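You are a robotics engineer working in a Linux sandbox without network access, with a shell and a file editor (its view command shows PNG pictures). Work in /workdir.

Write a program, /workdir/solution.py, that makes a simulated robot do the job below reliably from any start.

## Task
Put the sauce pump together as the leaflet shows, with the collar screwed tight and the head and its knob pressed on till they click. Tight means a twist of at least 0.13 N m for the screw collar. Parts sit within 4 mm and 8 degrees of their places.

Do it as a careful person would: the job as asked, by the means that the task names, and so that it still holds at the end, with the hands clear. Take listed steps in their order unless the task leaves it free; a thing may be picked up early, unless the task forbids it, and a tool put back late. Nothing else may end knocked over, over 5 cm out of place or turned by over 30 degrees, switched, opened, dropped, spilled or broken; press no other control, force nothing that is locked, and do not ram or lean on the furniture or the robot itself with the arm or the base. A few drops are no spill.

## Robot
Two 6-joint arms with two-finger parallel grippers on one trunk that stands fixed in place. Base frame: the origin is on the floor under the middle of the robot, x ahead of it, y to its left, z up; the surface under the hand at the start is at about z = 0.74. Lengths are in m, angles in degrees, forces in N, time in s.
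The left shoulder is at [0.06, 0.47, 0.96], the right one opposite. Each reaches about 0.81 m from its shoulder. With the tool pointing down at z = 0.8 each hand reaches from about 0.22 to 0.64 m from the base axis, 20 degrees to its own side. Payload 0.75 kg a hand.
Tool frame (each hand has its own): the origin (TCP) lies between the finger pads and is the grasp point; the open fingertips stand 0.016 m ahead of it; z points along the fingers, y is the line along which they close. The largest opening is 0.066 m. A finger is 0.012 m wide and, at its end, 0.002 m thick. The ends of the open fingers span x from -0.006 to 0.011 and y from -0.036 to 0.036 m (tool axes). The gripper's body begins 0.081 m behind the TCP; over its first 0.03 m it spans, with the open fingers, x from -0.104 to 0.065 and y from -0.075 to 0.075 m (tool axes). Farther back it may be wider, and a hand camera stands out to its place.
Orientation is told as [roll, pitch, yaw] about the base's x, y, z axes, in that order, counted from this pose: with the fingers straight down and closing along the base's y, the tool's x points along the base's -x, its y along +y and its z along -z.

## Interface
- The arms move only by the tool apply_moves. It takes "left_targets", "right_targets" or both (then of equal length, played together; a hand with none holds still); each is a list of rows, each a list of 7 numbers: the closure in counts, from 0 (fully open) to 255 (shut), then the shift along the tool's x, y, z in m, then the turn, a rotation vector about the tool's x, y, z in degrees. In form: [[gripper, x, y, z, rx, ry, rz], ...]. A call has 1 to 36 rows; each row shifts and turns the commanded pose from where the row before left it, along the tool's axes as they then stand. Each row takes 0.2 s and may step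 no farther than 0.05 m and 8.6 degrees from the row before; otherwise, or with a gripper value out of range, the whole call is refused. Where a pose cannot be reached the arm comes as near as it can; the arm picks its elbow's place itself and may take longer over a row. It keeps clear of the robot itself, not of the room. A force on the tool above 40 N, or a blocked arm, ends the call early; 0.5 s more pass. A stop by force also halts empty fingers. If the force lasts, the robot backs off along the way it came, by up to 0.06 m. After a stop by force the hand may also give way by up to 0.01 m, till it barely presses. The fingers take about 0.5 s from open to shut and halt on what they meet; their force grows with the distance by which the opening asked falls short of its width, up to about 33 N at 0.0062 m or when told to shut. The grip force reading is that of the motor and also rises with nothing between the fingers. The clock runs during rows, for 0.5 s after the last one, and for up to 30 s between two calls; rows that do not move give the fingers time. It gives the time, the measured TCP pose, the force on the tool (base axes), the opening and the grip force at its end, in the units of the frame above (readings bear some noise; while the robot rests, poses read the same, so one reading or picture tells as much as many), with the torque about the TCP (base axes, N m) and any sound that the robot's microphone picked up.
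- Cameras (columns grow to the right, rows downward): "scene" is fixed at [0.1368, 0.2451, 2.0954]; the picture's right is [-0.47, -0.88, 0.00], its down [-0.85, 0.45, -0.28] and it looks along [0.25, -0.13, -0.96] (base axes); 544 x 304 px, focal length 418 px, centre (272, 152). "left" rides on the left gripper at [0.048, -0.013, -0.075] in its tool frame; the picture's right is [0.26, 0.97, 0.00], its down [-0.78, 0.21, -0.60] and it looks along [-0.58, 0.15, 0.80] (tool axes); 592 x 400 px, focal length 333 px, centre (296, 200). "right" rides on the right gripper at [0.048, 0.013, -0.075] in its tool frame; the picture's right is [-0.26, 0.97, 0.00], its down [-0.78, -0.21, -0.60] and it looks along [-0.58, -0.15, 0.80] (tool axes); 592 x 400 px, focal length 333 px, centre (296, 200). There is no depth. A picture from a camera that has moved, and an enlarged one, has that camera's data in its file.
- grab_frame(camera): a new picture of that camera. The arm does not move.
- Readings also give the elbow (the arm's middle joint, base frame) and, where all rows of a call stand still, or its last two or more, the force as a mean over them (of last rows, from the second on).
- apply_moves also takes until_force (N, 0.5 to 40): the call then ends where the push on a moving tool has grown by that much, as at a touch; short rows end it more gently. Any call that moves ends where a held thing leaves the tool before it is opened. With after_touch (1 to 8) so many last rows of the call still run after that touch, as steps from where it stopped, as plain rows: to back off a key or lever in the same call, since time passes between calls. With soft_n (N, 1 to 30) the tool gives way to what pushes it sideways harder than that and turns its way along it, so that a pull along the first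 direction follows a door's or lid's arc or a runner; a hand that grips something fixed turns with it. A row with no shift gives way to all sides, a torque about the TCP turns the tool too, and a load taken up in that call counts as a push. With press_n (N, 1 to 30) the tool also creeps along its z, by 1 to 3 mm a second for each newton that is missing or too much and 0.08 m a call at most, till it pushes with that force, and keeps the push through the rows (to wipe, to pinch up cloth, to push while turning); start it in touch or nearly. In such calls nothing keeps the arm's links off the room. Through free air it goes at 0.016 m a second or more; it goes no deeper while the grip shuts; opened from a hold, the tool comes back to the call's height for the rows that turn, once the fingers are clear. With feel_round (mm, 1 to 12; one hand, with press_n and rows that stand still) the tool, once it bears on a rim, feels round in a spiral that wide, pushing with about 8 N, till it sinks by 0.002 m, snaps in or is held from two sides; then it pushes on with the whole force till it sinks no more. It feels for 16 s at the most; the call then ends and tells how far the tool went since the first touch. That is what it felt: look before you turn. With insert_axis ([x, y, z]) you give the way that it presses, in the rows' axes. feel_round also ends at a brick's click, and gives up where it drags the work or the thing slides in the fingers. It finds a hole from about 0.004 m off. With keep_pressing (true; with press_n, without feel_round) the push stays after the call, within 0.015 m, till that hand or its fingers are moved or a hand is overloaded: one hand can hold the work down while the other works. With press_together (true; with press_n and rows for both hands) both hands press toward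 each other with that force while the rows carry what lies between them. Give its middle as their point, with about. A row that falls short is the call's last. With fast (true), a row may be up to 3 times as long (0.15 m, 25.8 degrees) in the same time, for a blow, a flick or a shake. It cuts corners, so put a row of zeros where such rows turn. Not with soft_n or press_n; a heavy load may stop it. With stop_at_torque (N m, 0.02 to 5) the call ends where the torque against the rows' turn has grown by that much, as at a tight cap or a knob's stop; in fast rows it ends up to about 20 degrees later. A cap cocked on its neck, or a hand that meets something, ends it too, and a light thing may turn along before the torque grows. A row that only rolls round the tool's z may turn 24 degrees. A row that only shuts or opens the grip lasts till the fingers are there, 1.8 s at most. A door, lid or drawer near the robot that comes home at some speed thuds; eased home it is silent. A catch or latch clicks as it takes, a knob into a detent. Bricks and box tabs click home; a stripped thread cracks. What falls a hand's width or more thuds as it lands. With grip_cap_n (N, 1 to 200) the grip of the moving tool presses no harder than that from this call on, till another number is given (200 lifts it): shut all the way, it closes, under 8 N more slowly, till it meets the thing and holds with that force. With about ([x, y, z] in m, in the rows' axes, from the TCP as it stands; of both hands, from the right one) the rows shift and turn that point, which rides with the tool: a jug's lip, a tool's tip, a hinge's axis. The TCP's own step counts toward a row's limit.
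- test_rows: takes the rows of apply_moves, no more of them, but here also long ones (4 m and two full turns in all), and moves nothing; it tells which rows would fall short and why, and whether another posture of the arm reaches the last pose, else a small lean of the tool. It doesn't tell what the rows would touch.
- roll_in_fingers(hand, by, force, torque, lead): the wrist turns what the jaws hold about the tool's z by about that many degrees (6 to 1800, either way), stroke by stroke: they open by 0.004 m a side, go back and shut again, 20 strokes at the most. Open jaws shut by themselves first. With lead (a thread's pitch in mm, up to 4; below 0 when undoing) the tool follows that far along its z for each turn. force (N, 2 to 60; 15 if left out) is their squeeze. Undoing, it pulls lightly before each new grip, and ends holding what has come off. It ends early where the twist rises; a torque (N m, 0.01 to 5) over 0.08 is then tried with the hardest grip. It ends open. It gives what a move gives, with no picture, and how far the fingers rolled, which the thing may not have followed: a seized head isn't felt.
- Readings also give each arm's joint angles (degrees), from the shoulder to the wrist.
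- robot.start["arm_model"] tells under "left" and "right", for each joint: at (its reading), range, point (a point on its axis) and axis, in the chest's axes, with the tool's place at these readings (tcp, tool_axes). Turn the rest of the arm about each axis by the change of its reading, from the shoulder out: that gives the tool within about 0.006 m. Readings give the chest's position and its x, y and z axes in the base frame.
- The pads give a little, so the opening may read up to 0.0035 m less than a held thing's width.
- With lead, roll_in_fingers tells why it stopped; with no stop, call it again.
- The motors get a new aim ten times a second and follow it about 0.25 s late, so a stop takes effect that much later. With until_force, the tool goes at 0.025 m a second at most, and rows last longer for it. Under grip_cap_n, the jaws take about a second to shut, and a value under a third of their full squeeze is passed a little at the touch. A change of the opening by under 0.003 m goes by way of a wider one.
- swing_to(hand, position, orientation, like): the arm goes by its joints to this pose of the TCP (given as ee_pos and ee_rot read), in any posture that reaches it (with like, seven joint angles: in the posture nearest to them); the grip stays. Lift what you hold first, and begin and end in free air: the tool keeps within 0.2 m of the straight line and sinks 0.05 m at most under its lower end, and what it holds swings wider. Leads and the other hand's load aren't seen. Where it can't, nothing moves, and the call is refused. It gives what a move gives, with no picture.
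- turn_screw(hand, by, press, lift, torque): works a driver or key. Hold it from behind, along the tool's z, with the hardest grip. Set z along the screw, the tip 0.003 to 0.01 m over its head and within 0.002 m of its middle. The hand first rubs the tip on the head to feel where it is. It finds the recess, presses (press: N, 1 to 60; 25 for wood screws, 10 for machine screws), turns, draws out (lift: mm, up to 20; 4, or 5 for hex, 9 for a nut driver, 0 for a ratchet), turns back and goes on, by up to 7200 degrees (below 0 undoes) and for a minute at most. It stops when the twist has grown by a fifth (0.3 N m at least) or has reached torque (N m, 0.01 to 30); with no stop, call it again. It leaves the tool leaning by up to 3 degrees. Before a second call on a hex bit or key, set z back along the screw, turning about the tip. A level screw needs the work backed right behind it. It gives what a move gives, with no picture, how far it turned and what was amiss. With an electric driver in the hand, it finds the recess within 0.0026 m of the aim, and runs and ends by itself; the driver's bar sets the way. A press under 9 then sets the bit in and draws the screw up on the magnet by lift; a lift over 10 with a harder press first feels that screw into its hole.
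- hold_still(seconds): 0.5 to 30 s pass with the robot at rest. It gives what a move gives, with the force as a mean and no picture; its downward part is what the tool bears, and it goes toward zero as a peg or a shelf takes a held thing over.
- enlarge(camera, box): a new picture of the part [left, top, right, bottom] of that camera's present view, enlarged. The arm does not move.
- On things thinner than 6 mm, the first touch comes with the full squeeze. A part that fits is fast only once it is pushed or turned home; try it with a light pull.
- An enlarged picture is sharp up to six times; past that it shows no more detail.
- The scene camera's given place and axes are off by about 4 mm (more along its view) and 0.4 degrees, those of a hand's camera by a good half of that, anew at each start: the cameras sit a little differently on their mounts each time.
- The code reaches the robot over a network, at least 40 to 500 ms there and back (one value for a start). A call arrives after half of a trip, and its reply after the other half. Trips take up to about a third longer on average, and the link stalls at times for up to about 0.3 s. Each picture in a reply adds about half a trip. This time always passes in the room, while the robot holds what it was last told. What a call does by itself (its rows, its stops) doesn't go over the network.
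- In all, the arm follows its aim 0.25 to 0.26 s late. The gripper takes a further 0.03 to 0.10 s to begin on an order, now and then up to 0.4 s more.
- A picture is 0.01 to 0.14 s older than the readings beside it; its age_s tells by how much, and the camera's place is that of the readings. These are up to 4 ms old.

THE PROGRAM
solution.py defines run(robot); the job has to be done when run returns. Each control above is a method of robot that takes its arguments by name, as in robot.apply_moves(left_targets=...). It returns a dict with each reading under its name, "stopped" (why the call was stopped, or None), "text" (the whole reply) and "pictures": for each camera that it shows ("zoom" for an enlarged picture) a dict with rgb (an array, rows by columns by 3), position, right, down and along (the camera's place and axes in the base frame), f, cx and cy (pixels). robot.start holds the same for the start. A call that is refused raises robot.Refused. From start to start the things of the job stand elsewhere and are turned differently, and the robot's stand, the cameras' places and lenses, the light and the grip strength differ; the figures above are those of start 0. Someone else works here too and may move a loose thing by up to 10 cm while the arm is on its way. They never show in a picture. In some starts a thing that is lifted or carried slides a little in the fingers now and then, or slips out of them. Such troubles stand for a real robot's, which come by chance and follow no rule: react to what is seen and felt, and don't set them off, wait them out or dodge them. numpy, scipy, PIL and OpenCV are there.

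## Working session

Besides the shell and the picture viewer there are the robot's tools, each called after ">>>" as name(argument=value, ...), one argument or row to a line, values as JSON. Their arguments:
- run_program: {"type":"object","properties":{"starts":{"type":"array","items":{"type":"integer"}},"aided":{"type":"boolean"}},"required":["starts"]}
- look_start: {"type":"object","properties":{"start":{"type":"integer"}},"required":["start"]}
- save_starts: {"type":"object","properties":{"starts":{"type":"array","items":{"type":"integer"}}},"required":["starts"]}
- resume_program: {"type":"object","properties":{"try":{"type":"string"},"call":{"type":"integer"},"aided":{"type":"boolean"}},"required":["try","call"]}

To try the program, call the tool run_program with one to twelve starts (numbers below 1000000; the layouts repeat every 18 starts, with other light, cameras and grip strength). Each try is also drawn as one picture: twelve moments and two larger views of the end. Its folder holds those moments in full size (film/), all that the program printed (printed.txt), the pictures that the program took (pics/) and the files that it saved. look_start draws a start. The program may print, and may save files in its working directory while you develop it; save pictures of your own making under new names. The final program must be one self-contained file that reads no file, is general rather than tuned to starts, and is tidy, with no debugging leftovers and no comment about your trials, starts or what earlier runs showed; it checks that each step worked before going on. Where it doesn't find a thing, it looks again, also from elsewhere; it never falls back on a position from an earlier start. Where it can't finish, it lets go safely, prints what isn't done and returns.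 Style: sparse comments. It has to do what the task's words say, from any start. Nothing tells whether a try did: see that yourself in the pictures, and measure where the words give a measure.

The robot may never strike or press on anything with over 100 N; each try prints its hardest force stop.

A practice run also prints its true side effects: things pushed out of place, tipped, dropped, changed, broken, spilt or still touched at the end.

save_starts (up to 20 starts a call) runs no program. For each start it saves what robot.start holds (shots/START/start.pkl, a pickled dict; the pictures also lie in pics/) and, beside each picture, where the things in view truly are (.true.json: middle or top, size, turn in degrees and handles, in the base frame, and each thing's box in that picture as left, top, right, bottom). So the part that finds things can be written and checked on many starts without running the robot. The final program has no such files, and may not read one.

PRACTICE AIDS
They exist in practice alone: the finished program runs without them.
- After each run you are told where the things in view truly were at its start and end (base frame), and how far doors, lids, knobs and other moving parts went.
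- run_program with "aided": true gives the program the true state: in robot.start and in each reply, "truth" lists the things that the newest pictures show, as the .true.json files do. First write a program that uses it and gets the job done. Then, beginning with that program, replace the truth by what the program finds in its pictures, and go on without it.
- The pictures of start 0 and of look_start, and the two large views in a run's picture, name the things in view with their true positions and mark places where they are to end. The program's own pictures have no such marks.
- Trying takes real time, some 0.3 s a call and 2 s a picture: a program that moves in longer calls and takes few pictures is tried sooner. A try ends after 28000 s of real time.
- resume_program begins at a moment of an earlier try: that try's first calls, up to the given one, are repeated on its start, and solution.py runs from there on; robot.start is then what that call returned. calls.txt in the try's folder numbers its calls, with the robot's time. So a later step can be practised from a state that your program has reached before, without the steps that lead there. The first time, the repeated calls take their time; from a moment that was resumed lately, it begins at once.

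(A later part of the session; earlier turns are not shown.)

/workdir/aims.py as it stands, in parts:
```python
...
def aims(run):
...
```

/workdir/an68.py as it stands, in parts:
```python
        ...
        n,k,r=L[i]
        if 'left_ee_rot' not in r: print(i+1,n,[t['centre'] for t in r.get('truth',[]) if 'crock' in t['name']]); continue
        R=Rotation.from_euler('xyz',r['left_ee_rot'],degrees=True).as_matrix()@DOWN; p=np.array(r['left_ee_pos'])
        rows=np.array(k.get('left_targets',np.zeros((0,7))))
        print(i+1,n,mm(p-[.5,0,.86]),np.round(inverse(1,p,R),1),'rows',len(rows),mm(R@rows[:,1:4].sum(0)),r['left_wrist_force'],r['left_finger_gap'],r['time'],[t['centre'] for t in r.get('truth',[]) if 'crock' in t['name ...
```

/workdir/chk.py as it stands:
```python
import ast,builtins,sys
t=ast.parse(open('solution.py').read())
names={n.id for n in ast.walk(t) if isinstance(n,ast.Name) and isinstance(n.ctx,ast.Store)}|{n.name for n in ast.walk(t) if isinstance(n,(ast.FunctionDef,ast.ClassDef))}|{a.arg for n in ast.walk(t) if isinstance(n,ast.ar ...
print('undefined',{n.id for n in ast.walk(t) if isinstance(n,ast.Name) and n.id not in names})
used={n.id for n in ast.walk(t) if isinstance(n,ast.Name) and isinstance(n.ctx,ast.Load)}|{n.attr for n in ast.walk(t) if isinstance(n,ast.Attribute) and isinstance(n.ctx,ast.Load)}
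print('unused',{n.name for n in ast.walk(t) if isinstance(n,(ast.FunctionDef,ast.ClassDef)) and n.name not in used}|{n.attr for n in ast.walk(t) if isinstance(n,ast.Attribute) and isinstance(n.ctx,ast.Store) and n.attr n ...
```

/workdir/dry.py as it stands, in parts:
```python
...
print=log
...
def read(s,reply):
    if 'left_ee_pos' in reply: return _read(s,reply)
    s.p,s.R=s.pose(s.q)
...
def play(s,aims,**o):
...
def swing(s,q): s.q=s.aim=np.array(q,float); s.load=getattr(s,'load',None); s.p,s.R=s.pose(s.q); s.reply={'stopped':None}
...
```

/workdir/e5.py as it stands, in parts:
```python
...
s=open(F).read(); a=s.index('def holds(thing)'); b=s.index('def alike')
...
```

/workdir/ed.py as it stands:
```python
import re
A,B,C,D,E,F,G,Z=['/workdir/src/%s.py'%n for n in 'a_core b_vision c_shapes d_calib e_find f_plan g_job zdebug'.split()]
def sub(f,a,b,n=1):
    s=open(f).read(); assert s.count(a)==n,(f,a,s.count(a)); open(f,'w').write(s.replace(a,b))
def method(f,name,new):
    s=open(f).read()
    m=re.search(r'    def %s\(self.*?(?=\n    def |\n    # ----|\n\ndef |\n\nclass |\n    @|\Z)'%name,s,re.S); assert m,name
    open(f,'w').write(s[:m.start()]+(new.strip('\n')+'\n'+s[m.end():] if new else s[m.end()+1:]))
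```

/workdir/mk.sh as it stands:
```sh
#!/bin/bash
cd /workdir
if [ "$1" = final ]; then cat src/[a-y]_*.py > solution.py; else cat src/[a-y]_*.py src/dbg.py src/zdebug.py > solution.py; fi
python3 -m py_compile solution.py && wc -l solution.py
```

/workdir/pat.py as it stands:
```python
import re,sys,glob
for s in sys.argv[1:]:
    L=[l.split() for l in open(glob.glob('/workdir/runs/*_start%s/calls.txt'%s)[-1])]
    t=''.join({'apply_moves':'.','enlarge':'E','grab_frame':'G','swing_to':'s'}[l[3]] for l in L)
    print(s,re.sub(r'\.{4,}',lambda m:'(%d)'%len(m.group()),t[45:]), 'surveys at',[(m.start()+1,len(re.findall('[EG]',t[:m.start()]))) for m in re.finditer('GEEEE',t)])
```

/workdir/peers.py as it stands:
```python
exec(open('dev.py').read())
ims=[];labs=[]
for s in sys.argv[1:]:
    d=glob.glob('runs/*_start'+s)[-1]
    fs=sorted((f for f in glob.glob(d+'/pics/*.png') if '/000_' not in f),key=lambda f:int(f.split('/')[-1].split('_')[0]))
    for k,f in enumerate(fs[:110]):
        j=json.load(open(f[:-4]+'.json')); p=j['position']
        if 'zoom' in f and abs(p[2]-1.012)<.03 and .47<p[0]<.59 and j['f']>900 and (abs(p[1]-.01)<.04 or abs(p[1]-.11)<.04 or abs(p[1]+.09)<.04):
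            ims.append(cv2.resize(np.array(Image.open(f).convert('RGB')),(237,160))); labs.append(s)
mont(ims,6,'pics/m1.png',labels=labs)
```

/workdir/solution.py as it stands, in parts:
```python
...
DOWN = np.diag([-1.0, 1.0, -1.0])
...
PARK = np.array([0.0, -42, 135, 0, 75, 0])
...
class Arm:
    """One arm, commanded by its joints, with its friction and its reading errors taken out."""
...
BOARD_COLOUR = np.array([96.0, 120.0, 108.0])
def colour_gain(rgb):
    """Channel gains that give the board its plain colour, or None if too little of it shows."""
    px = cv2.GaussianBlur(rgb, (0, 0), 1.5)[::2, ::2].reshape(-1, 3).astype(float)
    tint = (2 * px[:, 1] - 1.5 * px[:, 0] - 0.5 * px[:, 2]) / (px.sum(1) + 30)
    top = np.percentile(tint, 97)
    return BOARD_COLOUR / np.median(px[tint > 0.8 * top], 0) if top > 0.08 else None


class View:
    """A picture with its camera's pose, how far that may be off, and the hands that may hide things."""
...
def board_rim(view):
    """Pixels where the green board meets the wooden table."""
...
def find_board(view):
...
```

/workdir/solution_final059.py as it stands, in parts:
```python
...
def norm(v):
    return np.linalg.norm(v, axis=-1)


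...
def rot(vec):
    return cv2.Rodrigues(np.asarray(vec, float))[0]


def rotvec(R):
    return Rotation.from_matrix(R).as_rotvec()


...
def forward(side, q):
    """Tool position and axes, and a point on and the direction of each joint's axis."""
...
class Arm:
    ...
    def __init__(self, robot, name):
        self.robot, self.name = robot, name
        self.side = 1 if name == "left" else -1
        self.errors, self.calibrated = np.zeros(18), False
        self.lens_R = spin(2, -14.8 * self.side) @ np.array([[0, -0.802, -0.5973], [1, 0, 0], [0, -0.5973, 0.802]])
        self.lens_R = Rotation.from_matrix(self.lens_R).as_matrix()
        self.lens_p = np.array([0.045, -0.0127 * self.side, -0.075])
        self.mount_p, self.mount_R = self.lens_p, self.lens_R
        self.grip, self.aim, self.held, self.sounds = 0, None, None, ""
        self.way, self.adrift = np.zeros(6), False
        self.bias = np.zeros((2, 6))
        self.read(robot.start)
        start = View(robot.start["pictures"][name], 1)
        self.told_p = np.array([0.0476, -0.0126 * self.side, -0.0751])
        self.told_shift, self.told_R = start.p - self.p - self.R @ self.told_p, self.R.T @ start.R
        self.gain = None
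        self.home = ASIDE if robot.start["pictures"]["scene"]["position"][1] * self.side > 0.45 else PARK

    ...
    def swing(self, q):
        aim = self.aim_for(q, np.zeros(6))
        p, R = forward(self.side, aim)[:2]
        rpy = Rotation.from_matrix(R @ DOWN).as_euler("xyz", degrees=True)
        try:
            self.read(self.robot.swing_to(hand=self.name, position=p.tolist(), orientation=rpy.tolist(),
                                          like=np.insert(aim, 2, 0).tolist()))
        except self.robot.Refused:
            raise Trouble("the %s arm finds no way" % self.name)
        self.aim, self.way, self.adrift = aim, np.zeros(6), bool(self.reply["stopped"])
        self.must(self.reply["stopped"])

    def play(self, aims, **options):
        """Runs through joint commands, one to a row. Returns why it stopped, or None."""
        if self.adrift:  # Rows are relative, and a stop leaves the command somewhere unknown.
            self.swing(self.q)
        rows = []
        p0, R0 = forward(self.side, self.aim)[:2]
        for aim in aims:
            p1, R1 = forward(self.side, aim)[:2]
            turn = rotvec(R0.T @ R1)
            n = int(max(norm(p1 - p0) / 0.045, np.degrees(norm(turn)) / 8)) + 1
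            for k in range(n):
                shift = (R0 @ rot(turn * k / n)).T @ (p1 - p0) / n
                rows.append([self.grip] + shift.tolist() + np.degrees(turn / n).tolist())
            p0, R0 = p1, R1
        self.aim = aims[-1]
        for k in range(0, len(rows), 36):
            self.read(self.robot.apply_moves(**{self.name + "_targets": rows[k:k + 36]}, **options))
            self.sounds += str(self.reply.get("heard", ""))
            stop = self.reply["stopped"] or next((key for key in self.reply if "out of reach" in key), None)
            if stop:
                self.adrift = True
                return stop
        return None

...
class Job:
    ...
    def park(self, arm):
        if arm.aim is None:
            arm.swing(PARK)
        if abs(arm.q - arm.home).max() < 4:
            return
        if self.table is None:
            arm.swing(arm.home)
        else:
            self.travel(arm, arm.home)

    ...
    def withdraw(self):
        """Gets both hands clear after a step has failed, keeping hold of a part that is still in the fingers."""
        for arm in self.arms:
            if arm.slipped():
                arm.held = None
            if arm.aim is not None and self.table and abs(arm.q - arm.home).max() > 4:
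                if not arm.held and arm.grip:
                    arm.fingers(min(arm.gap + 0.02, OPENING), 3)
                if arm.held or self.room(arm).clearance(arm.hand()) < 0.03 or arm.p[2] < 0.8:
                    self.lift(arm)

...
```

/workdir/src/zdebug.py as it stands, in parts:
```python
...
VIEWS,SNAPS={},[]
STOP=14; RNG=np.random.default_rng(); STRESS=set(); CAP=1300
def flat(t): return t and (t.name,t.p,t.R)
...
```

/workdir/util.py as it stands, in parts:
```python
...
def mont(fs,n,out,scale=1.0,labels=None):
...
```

```bash
cd /workdir && cat > e92.py <<'E'
from ed import *
sub(A,'''        rows = []
        p0, R0 = forward(self.side, self.aim)[:2]
        for aim in aims:
            p1, R1 = forward(self.side, aim)[:2]
            turn = rotvec(R0.T @ R1)
            n = int(max(norm(p1 - p0) / 0.045, np.degrees(norm(turn)) / 8)) + 1
            for k in range(n):
                shift = (R0 @ rot(turn * k / n)).T @ (p1 - p0) / n
                rows.append([self.grip] + shift.tolist() + np.degrees(turn / n).tolist())
            p0, R0 = p1, R1
        self.aim = aims[-1]
''','''        rows, (p, R) = [], self.command
        for aim in aims:
            goal, S = forward(self.side, aim)[:2]
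            count = int(max(norm(goal - p) / 0.045, np.degrees(norm(rotvec(R.T @ S))) / 8)) + 1
            for n in range(count, 0, -1):  # Rows are rounded, so each makes up for the one before.
                shift, turn = (R.T @ (goal - p) / n).round(4), np.degrees(rotvec(R.T @ S) / n).round(2)
                rows.append([self.grip] + shift.tolist() + turn.tolist())
                p, R = p + R @ shift, R @ rot(np.radians(turn))
        self.command = p, R
''',1)
sub(A,'self.grip, self.aim, self.held','self.grip, self.command, self.held',1)
sub(A,'self.aim, self.way, self.adrift = aim,','self.command, self.way, self.adrift = (p, R),',1)
sub(G,'arm.aim is None','arm.command is None',1)
sub(G,'arm.aim is not None','arm.command is not None',1)
E
python3 e92.py && sed -i 's/^STOP=14;/STOP=False;/' src/zdebug.py && grep -n "\.aim\b" src/*.py dry.py; ./mk.sh final && python3 chk.py && diff solution.py solution_final059.py | grep -c '^[<>]'; mkdir -p /tmp/dry; (OMP_NUM_THREADS=1 timeout 100 python3 dry.py 2, 0 0 & OMP_NUM_THREADS=1 timeout 100 python3 dry.py 7, 0 0; wait) 2>&1 | tail -5 | cut -c1-200; grep -nE "#|open\(|print\(" solution.py | grep -v "# ---" | cut -c1-170
```

```text
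dry.py:91:        R0=s.R; p0=s.p; s.q=q+W.rng.normal(0,.02,6); s.p,s.R=s.pose(s.q); s.aim=s.q
dry.py:110:def swing(s,q): s.q=s.aim=np.array(q,float); s.load=getattr(s,'load',None); s.p,s.R=s.pose(s.q); s.reply={'stopped':None}
2110 solution.py
undefined set()
unused {'_', 'run'}
26
7 ok 235 17s  
2 ok 257 19s  
68:ASIDE = np.array([95.0, 12, 75, 0, 75, 0])  # Out of sight of a fixed camera that looks over this shoulder.
201:        if self.adrift:  # Rows are relative, and a stop leaves the command somewhere unknown.
207:            for n in range(count, 0, -1):  # Rows are rounded, so each makes up for the one before.
1063:            if sight[2] > -0.8:  # A slanting view leaves the distance in doubt.
1093:# Height at which a part is gripped, how far ahead of the TCP that lies, and its width there.
1097:# What a part goes into or onto, and its height over the crock's foot when it is let go.
1100:# Height over the crock's foot at which it comes to rest.
1103:# Squat parts right themselves when they are let go at a lean.
2001:            beyond = beyond + 0.7 * error if 0 < swing * np.sign(error) < 24 else 0  # The hand gives way a little.
2040:                print("trouble:", trouble)
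2106:        print("not done:", ", ".join(dict.fromkeys(step[0] for step in steps)))
2110:        print("not done: park the hands")
```

```bash
cd /workdir && sed -i 's/s\.aim=/s.command=/' dry.py && cat > an89.py <<'E'
exec(open('solution.py').read())
class Rb:
    Refused=KeyError; n=0
    def rep(s): return {'left_finger_gap':.066,'left_ee_pos':s.P.tolist(),'left_ee_rot':Rotation.from_matrix(s.R@DOWN).as_euler('xyz',degrees=True).tolist(),'stopped':None}
    def swing_to(s,hand,position,orientation,like): s.P=np.array(position); s.R=Rotation.from_euler('xyz',orientation,degrees=True).as_matrix()@DOWN; return s.rep()
    def apply_moves(s,left_targets,**k):
        assert len(left_targets)<=36; s.last=left_targets
        for row in left_targets:
            assert len(row)==7 and norm(row[1:4])<=.05 and norm(row[4:])<=8.6 and all(type(x) in (int,float) for x in row)
            s.P=s.P+s.R@np.round(row[1:4],4); s.R=s.R@rot(np.radians(np.round(row[4:],2))); s.n+=1
        return s.rep()
a=Arm.__new__(Arm); a.robot=r=Rb(); a.name='left'; a.side=1; a.bias=np.zeros((2,6)); a.grip=0; a.sounds=''; a.held=None
a.read=lambda rep:setattr(a,'reply',rep); a.swing(PARK); q=PARK; g=np.random.default_rng(0)
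for k in range(200):
    n=g.uniform([0,0,40,-40,30,-80],[60,55,100,40,80,80]); a.play(list(np.linspace(q,n,g.integers(2,40)))); q=n
print(r.n,1000*norm(r.P-forward(1,q)[0]),np.degrees(norm(rotvec(r.R.T@forward(1,q)[1])))); a.play([q+.1]*3); print(r.last)
E
python3 an89.py
```

```text
4624 0.02911221233899951 0.004983004723321117
[[0, 0.0011, 0.0006, 0.0015, -0.21, 0.27, -0.11], [0, -0.0, 0.0, 0.0, -0.0, 0.0, -0.0], [0, -0.0, 0.0, 0.0, -0.0, 0.0, -0.0]]
```

>>> run_program(
  starts=[1014,1015,1016,1017,1028],
)

```text
start 1014: the program ran to its end; ended at 980 s after 483 calls; force stops 0; side effects: none; picture: runs/062_start1014/film.png
truly, at the start (base frame, m): pump barrel middle [0.469, 0.342, 0.806], turned -139.0 degrees; valve ball middle [0.48, 0.156, 0.758], turned 95.0 degrees; pump spring middle [0.361, 0.052, 0.77], turned -143.0 degrees; pump plunger middle [0.535, 0.25, 0.8], turned -90.0 degrees; screw collar middle [0.479, -0.313, 0.771], turned 22.0 degrees; pump head middle [0.343, -0.059, 0.761], turned -116.0 degrees; push knob middle [0.556, -0.113, 0.76], turned 78.0 degrees; sauce crock middle [0.505, 0.01, 0.804], turned -90.0 degrees; green prep board middle [0.535, 0.01, 0.749], turned -90.0 degrees; brown drumette middle [0.47, -0.438, 0.758], turned -176.0 degrees; yellow drumette middle [0.47, -0.499, 0.759], turned -2.0 degrees; oblong dish middle [0.47, -0.5, 0.746], turned 180.0 degrees
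truly, at the end (base frame, m): pump plunger middle [0.498, 0.011, 0.888], turned -82.0 degrees; screw collar middle [0.499, 0.011, 0.862], turned 63.0 degrees; pump head middle [0.465, 0.015, 0.94], turned -99.0 degrees; push knob middle [0.498, 0.01, 0.958], turned 68.0 degrees; yellow drumette middle [0.47, -0.499, 0.759], turned -2.0 degrees; brown drumette middle [0.47, -0.438, 0.758], turned -176.0 degrees; oblong dish middle [0.47, -0.5, 0.746], turned 180.0 degrees; red drumette middle [0.47, -0.562, 0.758], turned 176.0 degrees; dip tub middle [0.51, -0.7, 0.756], turned -90.0 degrees

start 1015: the program ran to its end; ended at 10 s after 10 calls; force stops 0; side effects: none; picture: runs/062_start1015/film.png
truly, at the start (base frame, m): pump barrel middle [0.61, 0.288, 0.806], turned -136.0 degrees; valve ball middle [0.385, 0.113, 0.758], turned 63.0 degrees; pump spring middle [0.643, 0.087, 0.78], turned -74.0 degrees; pump plunger middle [0.535, 0.35, 0.8], turned -90.0 degrees; screw collar middle [0.43, -0.194, 0.771], turned -177.0 degrees; pump head middle [0.382, -0.002, 0.768], turned -89.0 degrees; push knob middle [0.368, 0.231, 0.758], turned -135.0 degrees; sauce crock middle [0.505, 0.11, 0.804], turned -90.0 degrees; green prep board middle [0.535, 0.11, 0.749], turned -90.0 degrees; brown drumette middle [0.47, -0.338, 0.758], turned -176.0 degrees; yellow drumette middle [0.47, -0.399, 0.759], turned -2.0 degrees; oblong dish middle [0.47, -0.4, 0.746], turned 180.0 degrees
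truly, at the end (base frame, m): pump barrel middle [0.61, 0.288, 0.806], turned -136.0 degrees; valve ball middle [0.385, 0.113, 0.758], turned 63.0 degrees; pump spring middle [0.643, 0.087, 0.78], turned -74.0 degrees; pump plunger middle [0.535, 0.35, 0.8], turned -90.0 degrees; screw collar middle [0.43, -0.194, 0.771], turned -177.0 degrees; pump head middle [0.382, -0.002, 0.768], turned -89.0 degrees; push knob middle [0.368, 0.231, 0.758], turned -135.0 degrees; yellow drumette middle [0.47, -0.399, 0.759], turned -2.0 degrees; red drumette middle [0.47, -0.462, 0.758], turned 176.0 degrees; oblong dish middle [0.47, -0.4, 0.746], turned 180.0 degrees; brown drumette middle [0.47, -0.338, 0.758], turned -176.0 degrees; dip tub middle [0.51, -0.6, 0.756], turned -90.0 degrees
trouble: the board is not in sight
trouble: the board is not in sight
trouble: the board is not in sight
trouble: the board is not in sight
trouble: the board is not in sight
trouble: the board is not in sight
trouble: the board is not in sight
trouble: the board is not in sight
not done: find the things, fit the barrel, fit the ball, fit the spring, fit the plunger, fit the collar, fit the head, fit the knob, screw the collar tight, find the crock's front, turn the spout to the front

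start 1016: the program ran to its end; ended at 1124 s after 529 calls; force stops 0; side effects: none; picture: runs/062_start1016/film.png
truly, at the start (base frame, m): pump barrel middle [0.396, -0.131, 0.806], turned 160.0 degrees; valve ball middle [0.534, 0.286, 0.758], turned 123.0 degrees; pump spring middle [0.383, -0.055, 0.78], turned -33.0 degrees; pump plunger middle [0.535, 0.25, 0.8], turned -90.0 degrees; screw collar middle [0.344, 0.021, 0.761], turned -169.0 degrees; pump head middle [0.499, -0.317, 0.768], turned 93.0 degrees; push knob middle [0.606, -0.042, 0.76], turned 75.0 degrees; sauce crock middle [0.505, 0.01, 0.804], turned -90.0 degrees; green prep board middle [0.535, 0.01, 0.749], turned -90.0 degrees; brown drumette middle [0.47, -0.438, 0.758], turned -176.0 degrees
truly, at the end (base frame, m): pump plunger middle [0.502, 0.012, 0.888], turned -106.0 degrees; screw collar middle [0.503, 0.012, 0.862], turned -176.0 degrees; pump head middle [0.469, 0.014, 0.939], turned -94.0 degrees; push knob middle [0.502, 0.011, 0.958], turned 30.0 degrees; yellow drumette middle [0.47, -0.499, 0.759], turned -2.0 degrees; brown drumette middle [0.47, -0.438, 0.758], turned -176.0 degrees; oblong dish middle [0.47, -0.5, 0.746], turned -180.0 degrees; red drumette middle [0.47, -0.562, 0.758], turned 176.0 degrees; dip tub middle [0.51, -0.7, 0.756], turned -90.0 degrees

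start 1017: the program ran to its end; ended at 869 s after 437 calls; force stops 0; side effects: none; picture: runs/062_start1017/film.png
truly, at the start (base frame, m): pump barrel middle [0.299, 0.125, 0.76], turned 97.0 degrees; valve ball middle [0.611, 0.348, 0.758], turned -156.0 degrees; pump spring middle [0.353, 0.215, 0.77], turned -63.0 degrees; pump plunger middle [0.535, 0.45, 0.8], turned -90.0 degrees; screw collar middle [0.644, 0.123, 0.771], turned -150.0 degrees; pump head middle [0.547, 0.027, 0.768], turned -88.0 degrees; push knob middle [0.572, -0.066, 0.76], turned 158.0 degrees; sauce crock middle [0.505, 0.21, 0.804], turned -90.0 degrees; brown drumette middle [0.47, -0.238, 0.758], turned -176.0 degrees; green prep board middle [0.535, 0.21, 0.749], turned -90.0 degrees; yellow drumette middle [0.47, -0.299, 0.759], turned -2.0 degrees; oblong dish middle [0.47, -0.3, 0.746], turned 180.0 degrees
truly, at the end (base frame, m): pump plunger middle [0.501, 0.209, 0.888], turned -114.0 degrees; screw collar middle [0.5, 0.209, 0.862], turned 124.0 degrees; pump head middle [0.467, 0.211, 0.94], turned -94.0 degrees; push knob middle [0.501, 0.209, 0.958], turned -166.0 degrees; sauce crock middle [0.5, 0.209, 0.804], turned -94.0 degrees

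start 1028: the program ran to its end; ended at 897 s after 424 calls; force stops 0; side effects: none; picture: runs/062_start1028/film.png
truly, at the start (base frame, m): pump barrel middle [0.305, 0.197, 0.759], turned -87.0 degrees; valve ball middle [0.609, 0.26, 0.758], turned 96.0 degrees; pump spring middle [0.56, 0.13, 0.78], turned -56.0 degrees; pump plunger middle [0.535, 0.25, 0.8], turned -90.0 degrees; screw collar middle [0.336, 0.071, 0.761], turned -162.0 degrees; pump head middle [0.497, -0.333, 0.768], turned -53.0 degrees; push knob middle [0.391, -0.075, 0.76], turned -163.0 degrees; sauce crock middle [0.505, 0.01, 0.804], turned -90.0 degrees; green prep board middle [0.535, 0.01, 0.749], turned -90.0 degrees
truly, at the end (base frame, m): pump plunger middle [0.5, 0.013, 0.888], turned -95.0 degrees; screw collar middle [0.501, 0.012, 0.862], turned 121.0 degrees; pump head middle [0.467, 0.016, 0.94], turned -96.0 degrees; push knob middle [0.5, 0.013, 0.958], turned -163.0 degrees; yellow drumette middle [0.47, -0.499, 0.759], turned -2.0 degrees; brown drumette middle [0.47, -0.438, 0.758], turned -176.0 degrees; oblong dish middle [0.47, -0.5, 0.746], turned 180.0 degrees; red drumette middle [0.47, -0.562, 0.758], turned 176.0 degrees; dip tub middle [0.51, -0.7, 0.756], turned -90.0 degrees
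```

```bash
cd /workdir; cp solution.py solution_final062.py; cat > an90.py <<'E'
exec(open('dev.py').read())
def load(f):
    j=json.load(open(f[:-4]+'.json')); j['rgb']=np.array(Image.open(f).convert('RGB')); return j
fs=sorted(glob.glob('runs/062_start1015/pics/*.png')); print([f[-14:] for f in fs[:5]])
ims=[]
for f in fs[:4]:
    p=load(f); rgb=p['rgb']; ims.append(cv2.resize(rgb,(544,304)))
    px = cv2.GaussianBlur(rgb, (0, 0), 1.5)[::2, ::2].reshape(-1, 3).astype(float)
    tint = (2 * px[:, 1] - 1.5 * px[:, 0] - 0.5 * px[:, 2]) / (px.sum(1) + 30)
    top = np.percentile(tint, 97); print(f[-14:],np.percentile(tint,[50,80,90,97,99]),np.median(px[tint>.8*top],0),colour_gain(rgb))
g=BOARD_COLOUR/np.median(px[tint>.8*top],0); v=View(p,g); im=np.clip(v.rgb,0,255).astype(np.uint8)
rim=board_rim(v); print(len(rim),find_board(v))
for u in rim: im[int(u[1]),int(u[0])]=255,255,0
mont(ims+[im],3,'pics/m1.png')
E
python3 an90.py; ls shots | wc -l
```

```text
['s/000_left.png', '/000_right.png', '/000_scene.png', '/003_scene.png', '/004_scene.png']
s/000_left.png [-0.0096  0.0649  0.1172  0.1277  0.1319] [73. 92. 84.] [1.3151 1.3043 1.2857]
/000_right.png [-0.0078  0.1117  0.1236  0.1304  0.1335] [75. 96. 87.] [1.28   1.25   1.2414]
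/000_scene.png [-0.0534 -0.0441  0.0592  0.0733  0.0782] [ 92. 102.  87.] None
/003_scene.png [-0.0552 -0.0441  0.0603  0.0732  0.0774] [ 95. 105.  90.] None
139 [ 0.5388  0.1163 -0.2314]
182
```

View /workdir/pics/m1.png

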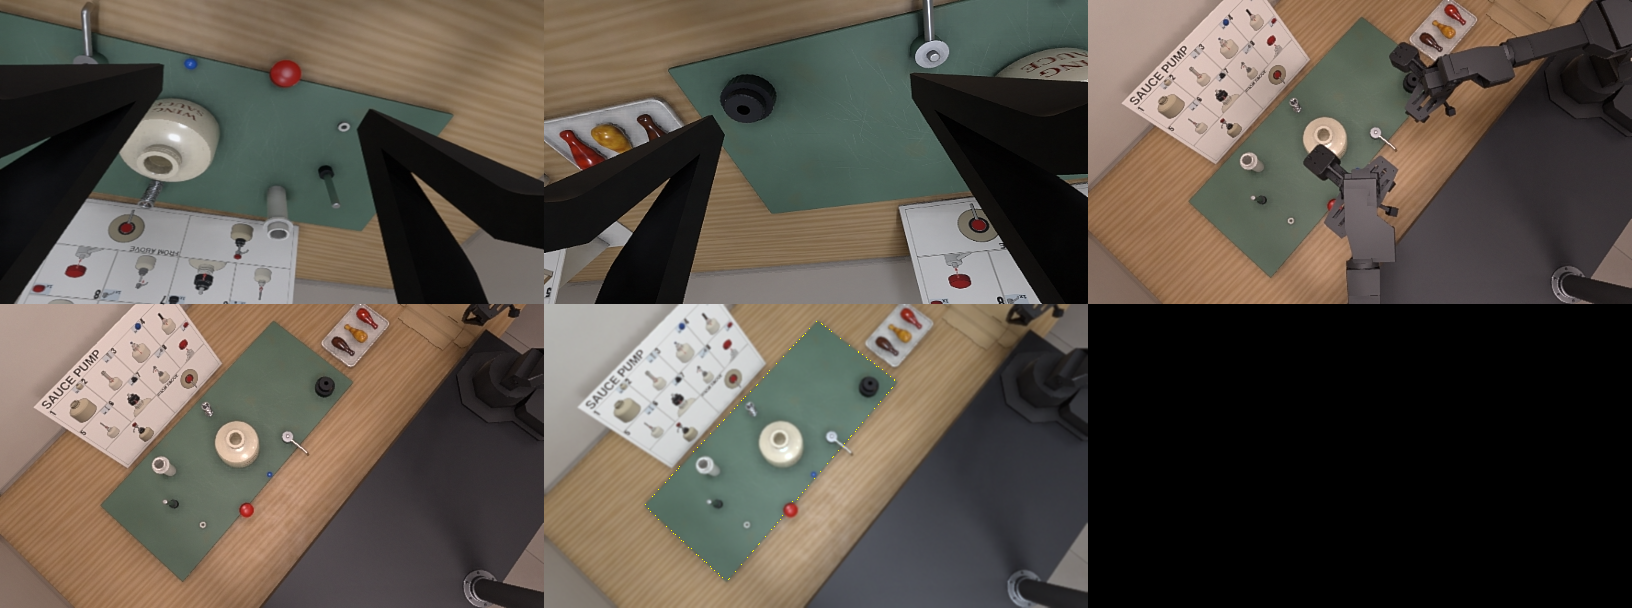

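```bash
cd /workdir && cat > e93.py <<'E'
from ed import *
sub(B,'''    top = np.percentile(tint, 97)
    return BOARD_COLOUR / np.median(px[tint > 0.8 * top], 0) if top > 0.08 else None
''','''    low, top = np.percentile(tint, [5, 97])
    if top - min(low, 0) < 0.08:
        return None
    return BOARD_COLOUR / np.median(px[tint > top - max(0.2 * top, 0.016)], 0)
''',1)
E
python3 e93.py && ./mk.sh final && python3 chk.py && cat > an91.py <<'E'
exec(open('dev.py').read())
def load(f):
    j=json.load(open(f[:-4]+'.json')); j['rgb']=np.array(Image.open(f).convert('RGB')); return j
def tops(rgb):
    px = cv2.GaussianBlur(rgb, (0, 0), 1.5)[::2, ::2].reshape(-1, 3).astype(float)
    return np.percentile((2 * px[:, 1] - 1.5 * px[:, 0] - 0.5 * px[:, 2]) / (px.sum(1) + 30),[5,97])
p=load('runs/062_start1015/pics/003_scene.png')
for cast in ([1,1,1],[1.05,.98,.95],[1.1,.96,.9],[.8,1.05,1.15],[.6,.6,.6]):
    q=dict(p,rgb=np.clip(p['rgb']*cast,0,255).astype(np.uint8)); g=colour_gain(q['rgb']); print(tops(q['rgb']),g*cast,find_board(View(q,g)))
for cam in ('scene','left','right'):
    out=sorted((round(t[1],3),round(t[1]-min(t[0],0),3),f.split('/')[1]) for f in glob.glob('shots/*/pics/*%s.png'%cam) for t in [tops(np.array(Image.open(f).convert('RGB')))])
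    print(cam,len(out),[(float(a),float(b),c) for a,b,c in out[:5]],'min rel',min(o[1] for o in out))
E
timeout 100 python3 an91.py; python3 judge.py 1014,.498,.011 1016,.502,.012 1017,.500,.209 1028,.500,.013; python3 pat.py 1014 1016 1017 1028 | grep -oE "^[0-9]+|E\(4\)G.*\(6\)E\.\.E" | cut -c1-200
```

```text
2112 solution.py
undefined set()
unused {'run', '_'}
[-0.1158  0.0732] [1.0105 1.1429 1.2   ] [ 0.5388  0.1163 -0.2314]
[-0.1539  0.0456] [1.0286 1.1644 1.2214] [ 0.5388  0.1162 -0.2114]
[-0.1893  0.0169] [1.0154 1.152  1.2   ] [ 0.5387  0.1162 -0.2098]
[0.0185 0.174 ] [1.0105 1.1351 1.1942] [ 0.5388  0.1162 -0.2226]
[-0.1109  0.069 ] [1.0105 1.1429 1.2   ] [ 0.5387  0.116  -0.2026]
scene 182 [(0.074, 0.173, '286'), (0.074, 0.181, '223'), (0.075, 0.177, '318'), (0.077, 0.174, '309'), (0.085, 0.175, '295')] min rel 0.16
left 182 [(0.083, 0.195, '326'), (0.087, 0.196, '313'), (0.097, 0.179, '321'), (0.099, 0.192, '11'), (0.099, 0.192, '335')] min rel 0.164
right 182 [(0.0, 0.066, '237'), (0.002, 0.068, '9'), (0.003, 0.057, '270'), (0.017, 0.056, '324'), (0.031, 0.061, '10')] min rel 0.056
runs/062_start1014 label 172.9 (span 62) spout 171.1 (0.59) -> off -1.7
runs/062_start1016 label 174.8 (span 58) spout 176.1 (0.54) -> off 1.3
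runs/062_start1017 label 174.8 (span 58) spout 177.3 (0.73) -> off 2.6
runs/062_start1028 label 174.8 (span 62) spout 173.9 (0.57) -> off -0.9
1014
1016
E(4)G(6)G(6)G(7)G(6)G(6)G(6)G(6)G(6)G(6)G(6)G..E.E.E.E.E.E.E.E.E.E.E.E...G..E.E.E.E.E.E.E.E.E.E.E.E...G..E.E.E.E.E.E.E.E.E(6)E..E
1017
1028
E(4)G(6)G(6)G(6)G(6)G(6)G(6)G(6)G..E.E.E.E.E.E.E.E.E.E.E.E.E...G..E.E.E.E.E.E.E(6)E..E
```

>>> run_program(
  starts=[286,1018,1020,1021,1022],
)

```text
start 286: the program ran to its end; ended at 950 s after 516 calls; force stops 0; side effects: none; picture: runs/063_start286/film.png
truly, at the start (base frame, m): pump barrel middle [0.493, 0.32, 0.806], turned -122.0 degrees; valve ball middle [0.388, 0.069, 0.758], turned -24.0 degrees; pump spring middle [0.476, 0.202, 0.78], turned -16.0 degrees; pump plunger middle [0.535, 0.25, 0.8], turned -90.0 degrees; screw collar middle [0.546, -0.158, 0.771], turned -14.0 degrees; pump head middle [0.403, -0.008, 0.768], turned -165.0 degrees; push knob middle [0.482, -0.246, 0.76], turned 86.0 degrees; sauce crock middle [0.505, 0.01, 0.804], turned -90.0 degrees; green prep board middle [0.535, 0.01, 0.749], turned -90.0 degrees; brown drumette middle [0.47, -0.438, 0.758], turned -176.0 degrees
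truly, at the end (base frame, m): pump plunger middle [0.497, 0.005, 0.888], turned -139.0 degrees; screw collar middle [0.498, 0.005, 0.862], turned -79.0 degrees; pump head middle [0.464, 0.005, 0.94], turned -90.0 degrees; push knob middle [0.497, 0.004, 0.958], turned 37.0 degrees; yellow drumette middle [0.47, -0.499, 0.759], turned -2.0 degrees; brown drumette middle [0.47, -0.438, 0.758], turned -176.0 degrees; oblong dish middle [0.47, -0.5, 0.746], turned -180.0 degrees; red drumette middle [0.47, -0.562, 0.758], turned 176.0 degrees; dip tub middle [0.51, -0.7, 0.756], turned -90.0 degrees

start 1018: the program ran to its end; ended at 933 s after 484 calls; force stops 0; side effects: none; picture: runs/063_start1018/film.png
truly, at the start (base frame, m): pump barrel middle [0.368, 0.212, 0.759], turned -106.0 degrees; valve ball middle [0.448, 0.148, 0.758], turned 0.0 degrees; pump spring middle [0.403, 0.055, 0.77], turned 48.0 degrees; pump plunger middle [0.585, 0.25, 0.8], turned -90.0 degrees; screw collar middle [0.531, -0.15, 0.771], turned 104.0 degrees; pump head middle [0.574, -0.287, 0.768], turned 97.0 degrees; push knob middle [0.432, 0.0, 0.76], turned -69.0 degrees; sauce crock middle [0.555, 0.01, 0.804], turned -90.0 degrees; green prep board middle [0.585, 0.01, 0.749], turned -90.0 degrees
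truly, at the end (base frame, m): pump plunger middle [0.553, 0.011, 0.888], turned -157.0 degrees; screw collar middle [0.553, 0.011, 0.862], turned 0.0 degrees; pump head middle [0.52, 0.014, 0.94], turned -95.0 degrees; push knob middle [0.553, 0.011, 0.958], turned -108.0 degrees; yellow drumette middle [0.52, -0.499, 0.759], turned -2.0 degrees; brown drumette middle [0.52, -0.438, 0.758], turned -176.0 degrees; oblong dish middle [0.52, -0.5, 0.746], turned -180.0 degrees; red drumette middle [0.52, -0.562, 0.758], turned 176.0 degrees

start 1020: the program ran to its end; ended at 1152 s after 554 calls; force stops 0; side effects: none; picture: runs/063_start1020/film.png
truly, at the start (base frame, m): pump barrel middle [0.343, 0.118, 0.796], turned -9.0 degrees; valve ball middle [0.347, 0.246, 0.748], turned -23.0 degrees; pump spring middle [0.345, -0.011, 0.77], turned -125.0 degrees; pump plunger middle [0.535, 0.35, 0.8], turned -90.0 degrees; screw collar middle [0.564, -0.062, 0.771], turned -96.0 degrees; pump head middle [0.442, -0.246, 0.768], turned -16.0 degrees; push knob middle [0.611, 0.084, 0.76], turned 149.0 degrees; sauce crock middle [0.505, 0.11, 0.804], turned -90.0 degrees; green prep board middle [0.535, 0.11, 0.749], turned -90.0 degrees; brown drumette middle [0.47, -0.338, 0.758], turned -176.0 degrees; yellow drumette middle [0.47, -0.399, 0.759], turned -2.0 degrees; oblong dish middle [0.47, -0.4, 0.746], turned -180.0 degrees
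truly, at the end (base frame, m): pump plunger middle [0.506, 0.113, 0.888], turned -119.0 degrees; screw collar middle [0.506, 0.113, 0.862], turned -82.0 degrees; pump head middle [0.473, 0.112, 0.94], turned -89.0 degrees; push knob middle [0.506, 0.113, 0.958], turned 78.0 degrees; yellow drumette middle [0.47, -0.399, 0.759], turned -2.0 degrees; red drumette middle [0.47, -0.462, 0.758], turned 176.0 degrees; oblong dish middle [0.47, -0.4, 0.746], turned -180.0 degrees; brown drumette middle [0.47, -0.338, 0.758], turned -176.0 degrees; dip tub middle [0.51, -0.6, 0.756], turned -90.0 degrees

start 1021: the program ran to its end; ended at 918 s after 447 calls; force stops 0; side effects: none; picture: runs/063_start1021/film.png
truly, at the start (base frame, m): pump barrel middle [0.392, 0.192, 0.806], turned 83.0 degrees; valve ball middle [0.474, 0.284, 0.758], turned -37.0 degrees; pump spring middle [0.602, 0.302, 0.78], turned 38.0 degrees; pump plunger middle [0.535, 0.25, 0.8], turned -90.0 degrees; screw collar middle [0.477, 0.17, 0.771], turned 40.0 degrees; pump head middle [0.389, -0.045, 0.768], turned -141.0 degrees; push knob middle [0.562, -0.093, 0.76], turned 143.0 degrees; sauce crock middle [0.505, 0.01, 0.804], turned -90.0 degrees; green prep board middle [0.535, 0.01, 0.749], turned -90.0 degrees
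truly, at the end (base frame, m): pump plunger middle [0.497, 0.012, 0.888], turned -99.0 degrees; screw collar middle [0.498, 0.011, 0.862], turned 27.0 degrees; pump head middle [0.465, 0.017, 0.94], turned -100.0 degrees; push knob middle [0.497, 0.011, 0.959], turned 124.0 degrees; yellow drumette middle [0.47, -0.499, 0.759], turned -2.0 degrees; brown drumette middle [0.47, -0.438, 0.758], turned -176.0 degrees; oblong dish middle [0.47, -0.5, 0.746], turned 180.0 degrees; red drumette middle [0.47, -0.562, 0.758], turned 176.0 degrees; dip tub middle [0.51, -0.7, 0.756], turned -90.0 degrees

start 1022: the program ran to its end; ended at 1013 s after 461 calls; force stops 0; side effects: none; picture: runs/063_start1022/film.png
truly, at the start (base frame, m): pump barrel middle [0.358, 0.269, 0.796], turned -92.0 degrees; valve ball middle [0.345, -0.025, 0.748], turned -176.0 degrees; pump spring middle [0.504, 0.095, 0.78], turned 172.0 degrees; pump plunger middle [0.535, 0.25, 0.8], turned -90.0 degrees; screw collar middle [0.428, -0.302, 0.771], turned -146.0 degrees; pump head middle [0.471, -0.184, 0.768], turned -179.0 degrees; push knob middle [0.409, 0.048, 0.76], turned 178.0 degrees; sauce crock middle [0.505, 0.01, 0.804], turned -90.0 degrees; green prep board middle [0.535, 0.01, 0.749], turned -90.0 degrees; brown drumette middle [0.47, -0.438, 0.758], turned -176.0 degrees
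truly, at the end (base frame, m): pump plunger middle [0.502, 0.011, 0.888], turned -150.0 degrees; screw collar middle [0.503, 0.011, 0.862], turned 126.0 degrees; pump head middle [0.469, 0.012, 0.94], turned -91.0 degrees; push knob middle [0.502, 0.011, 0.958], turned 125.0 degrees; yellow drumette middle [0.47, -0.499, 0.759], turned -2.0 degrees; brown drumette middle [0.47, -0.438, 0.758], turned -176.0 degrees; oblong dish middle [0.47, -0.5, 0.746], turned 180.0 degrees; red drumette middle [0.47, -0.562, 0.758], turned 176.0 degrees; dip tub middle [0.51, -0.7, 0.756], turned -90.0 degrees
```

```bash
cd /workdir; ls -la solution.py; timeout 100 python3 judge.py 286,.497,.005 1018,.553,.011 1020,.506,.113 1021,.497,.011 1022,.502,.011; cp pics/m1.png pics/judge063.png; timeout 100 python3 peers.py 1014 1016 1017 1028 286 1018 1020 1021 1022
```

```text
-rw-r--r-- 1 agent agent 104700 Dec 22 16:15 solution.py
runs/063_start286 label 180.2 (span 62) spout 180.3 (0.62) -> off 0.0
runs/063_start1018 label 174.0 (span 62) spout 175.2 (0.61) -> off 1.2
runs/063_start1020 label 178.5 (span 61) spout 180.9 (0.72) -> off 2.4
runs/063_start1021 label 171.0 (span 62) spout 169.5 (0.60) -> off -1.5
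runs/063_start1022 label 176.2 (span 62) spout 178.6 (0.63) -> off 2.4
```

View /workdir/pics/judge063.png

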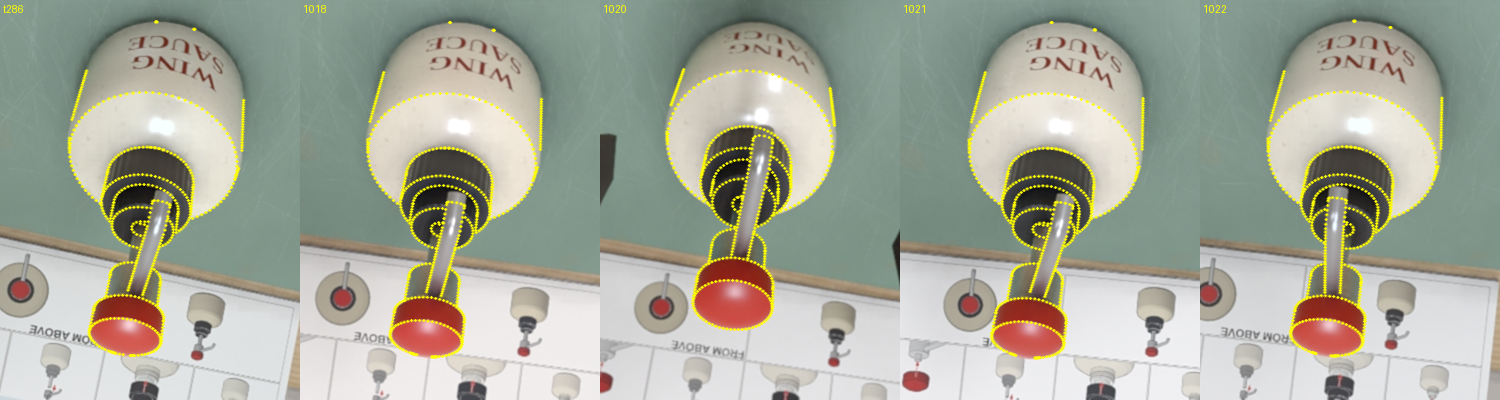

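View /workdir/pics/m1.png

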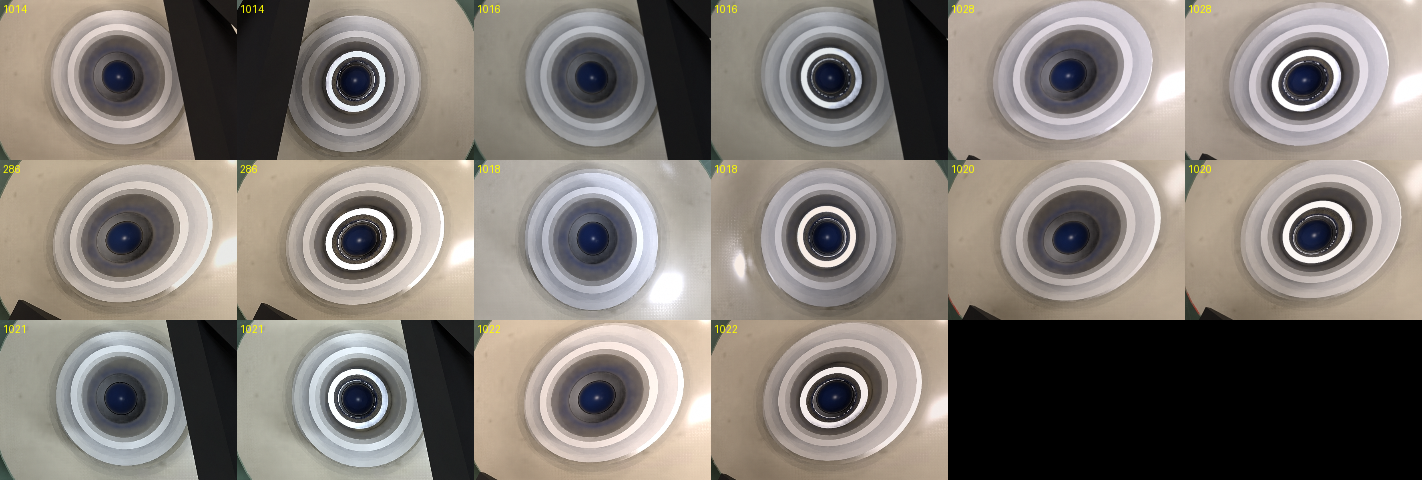

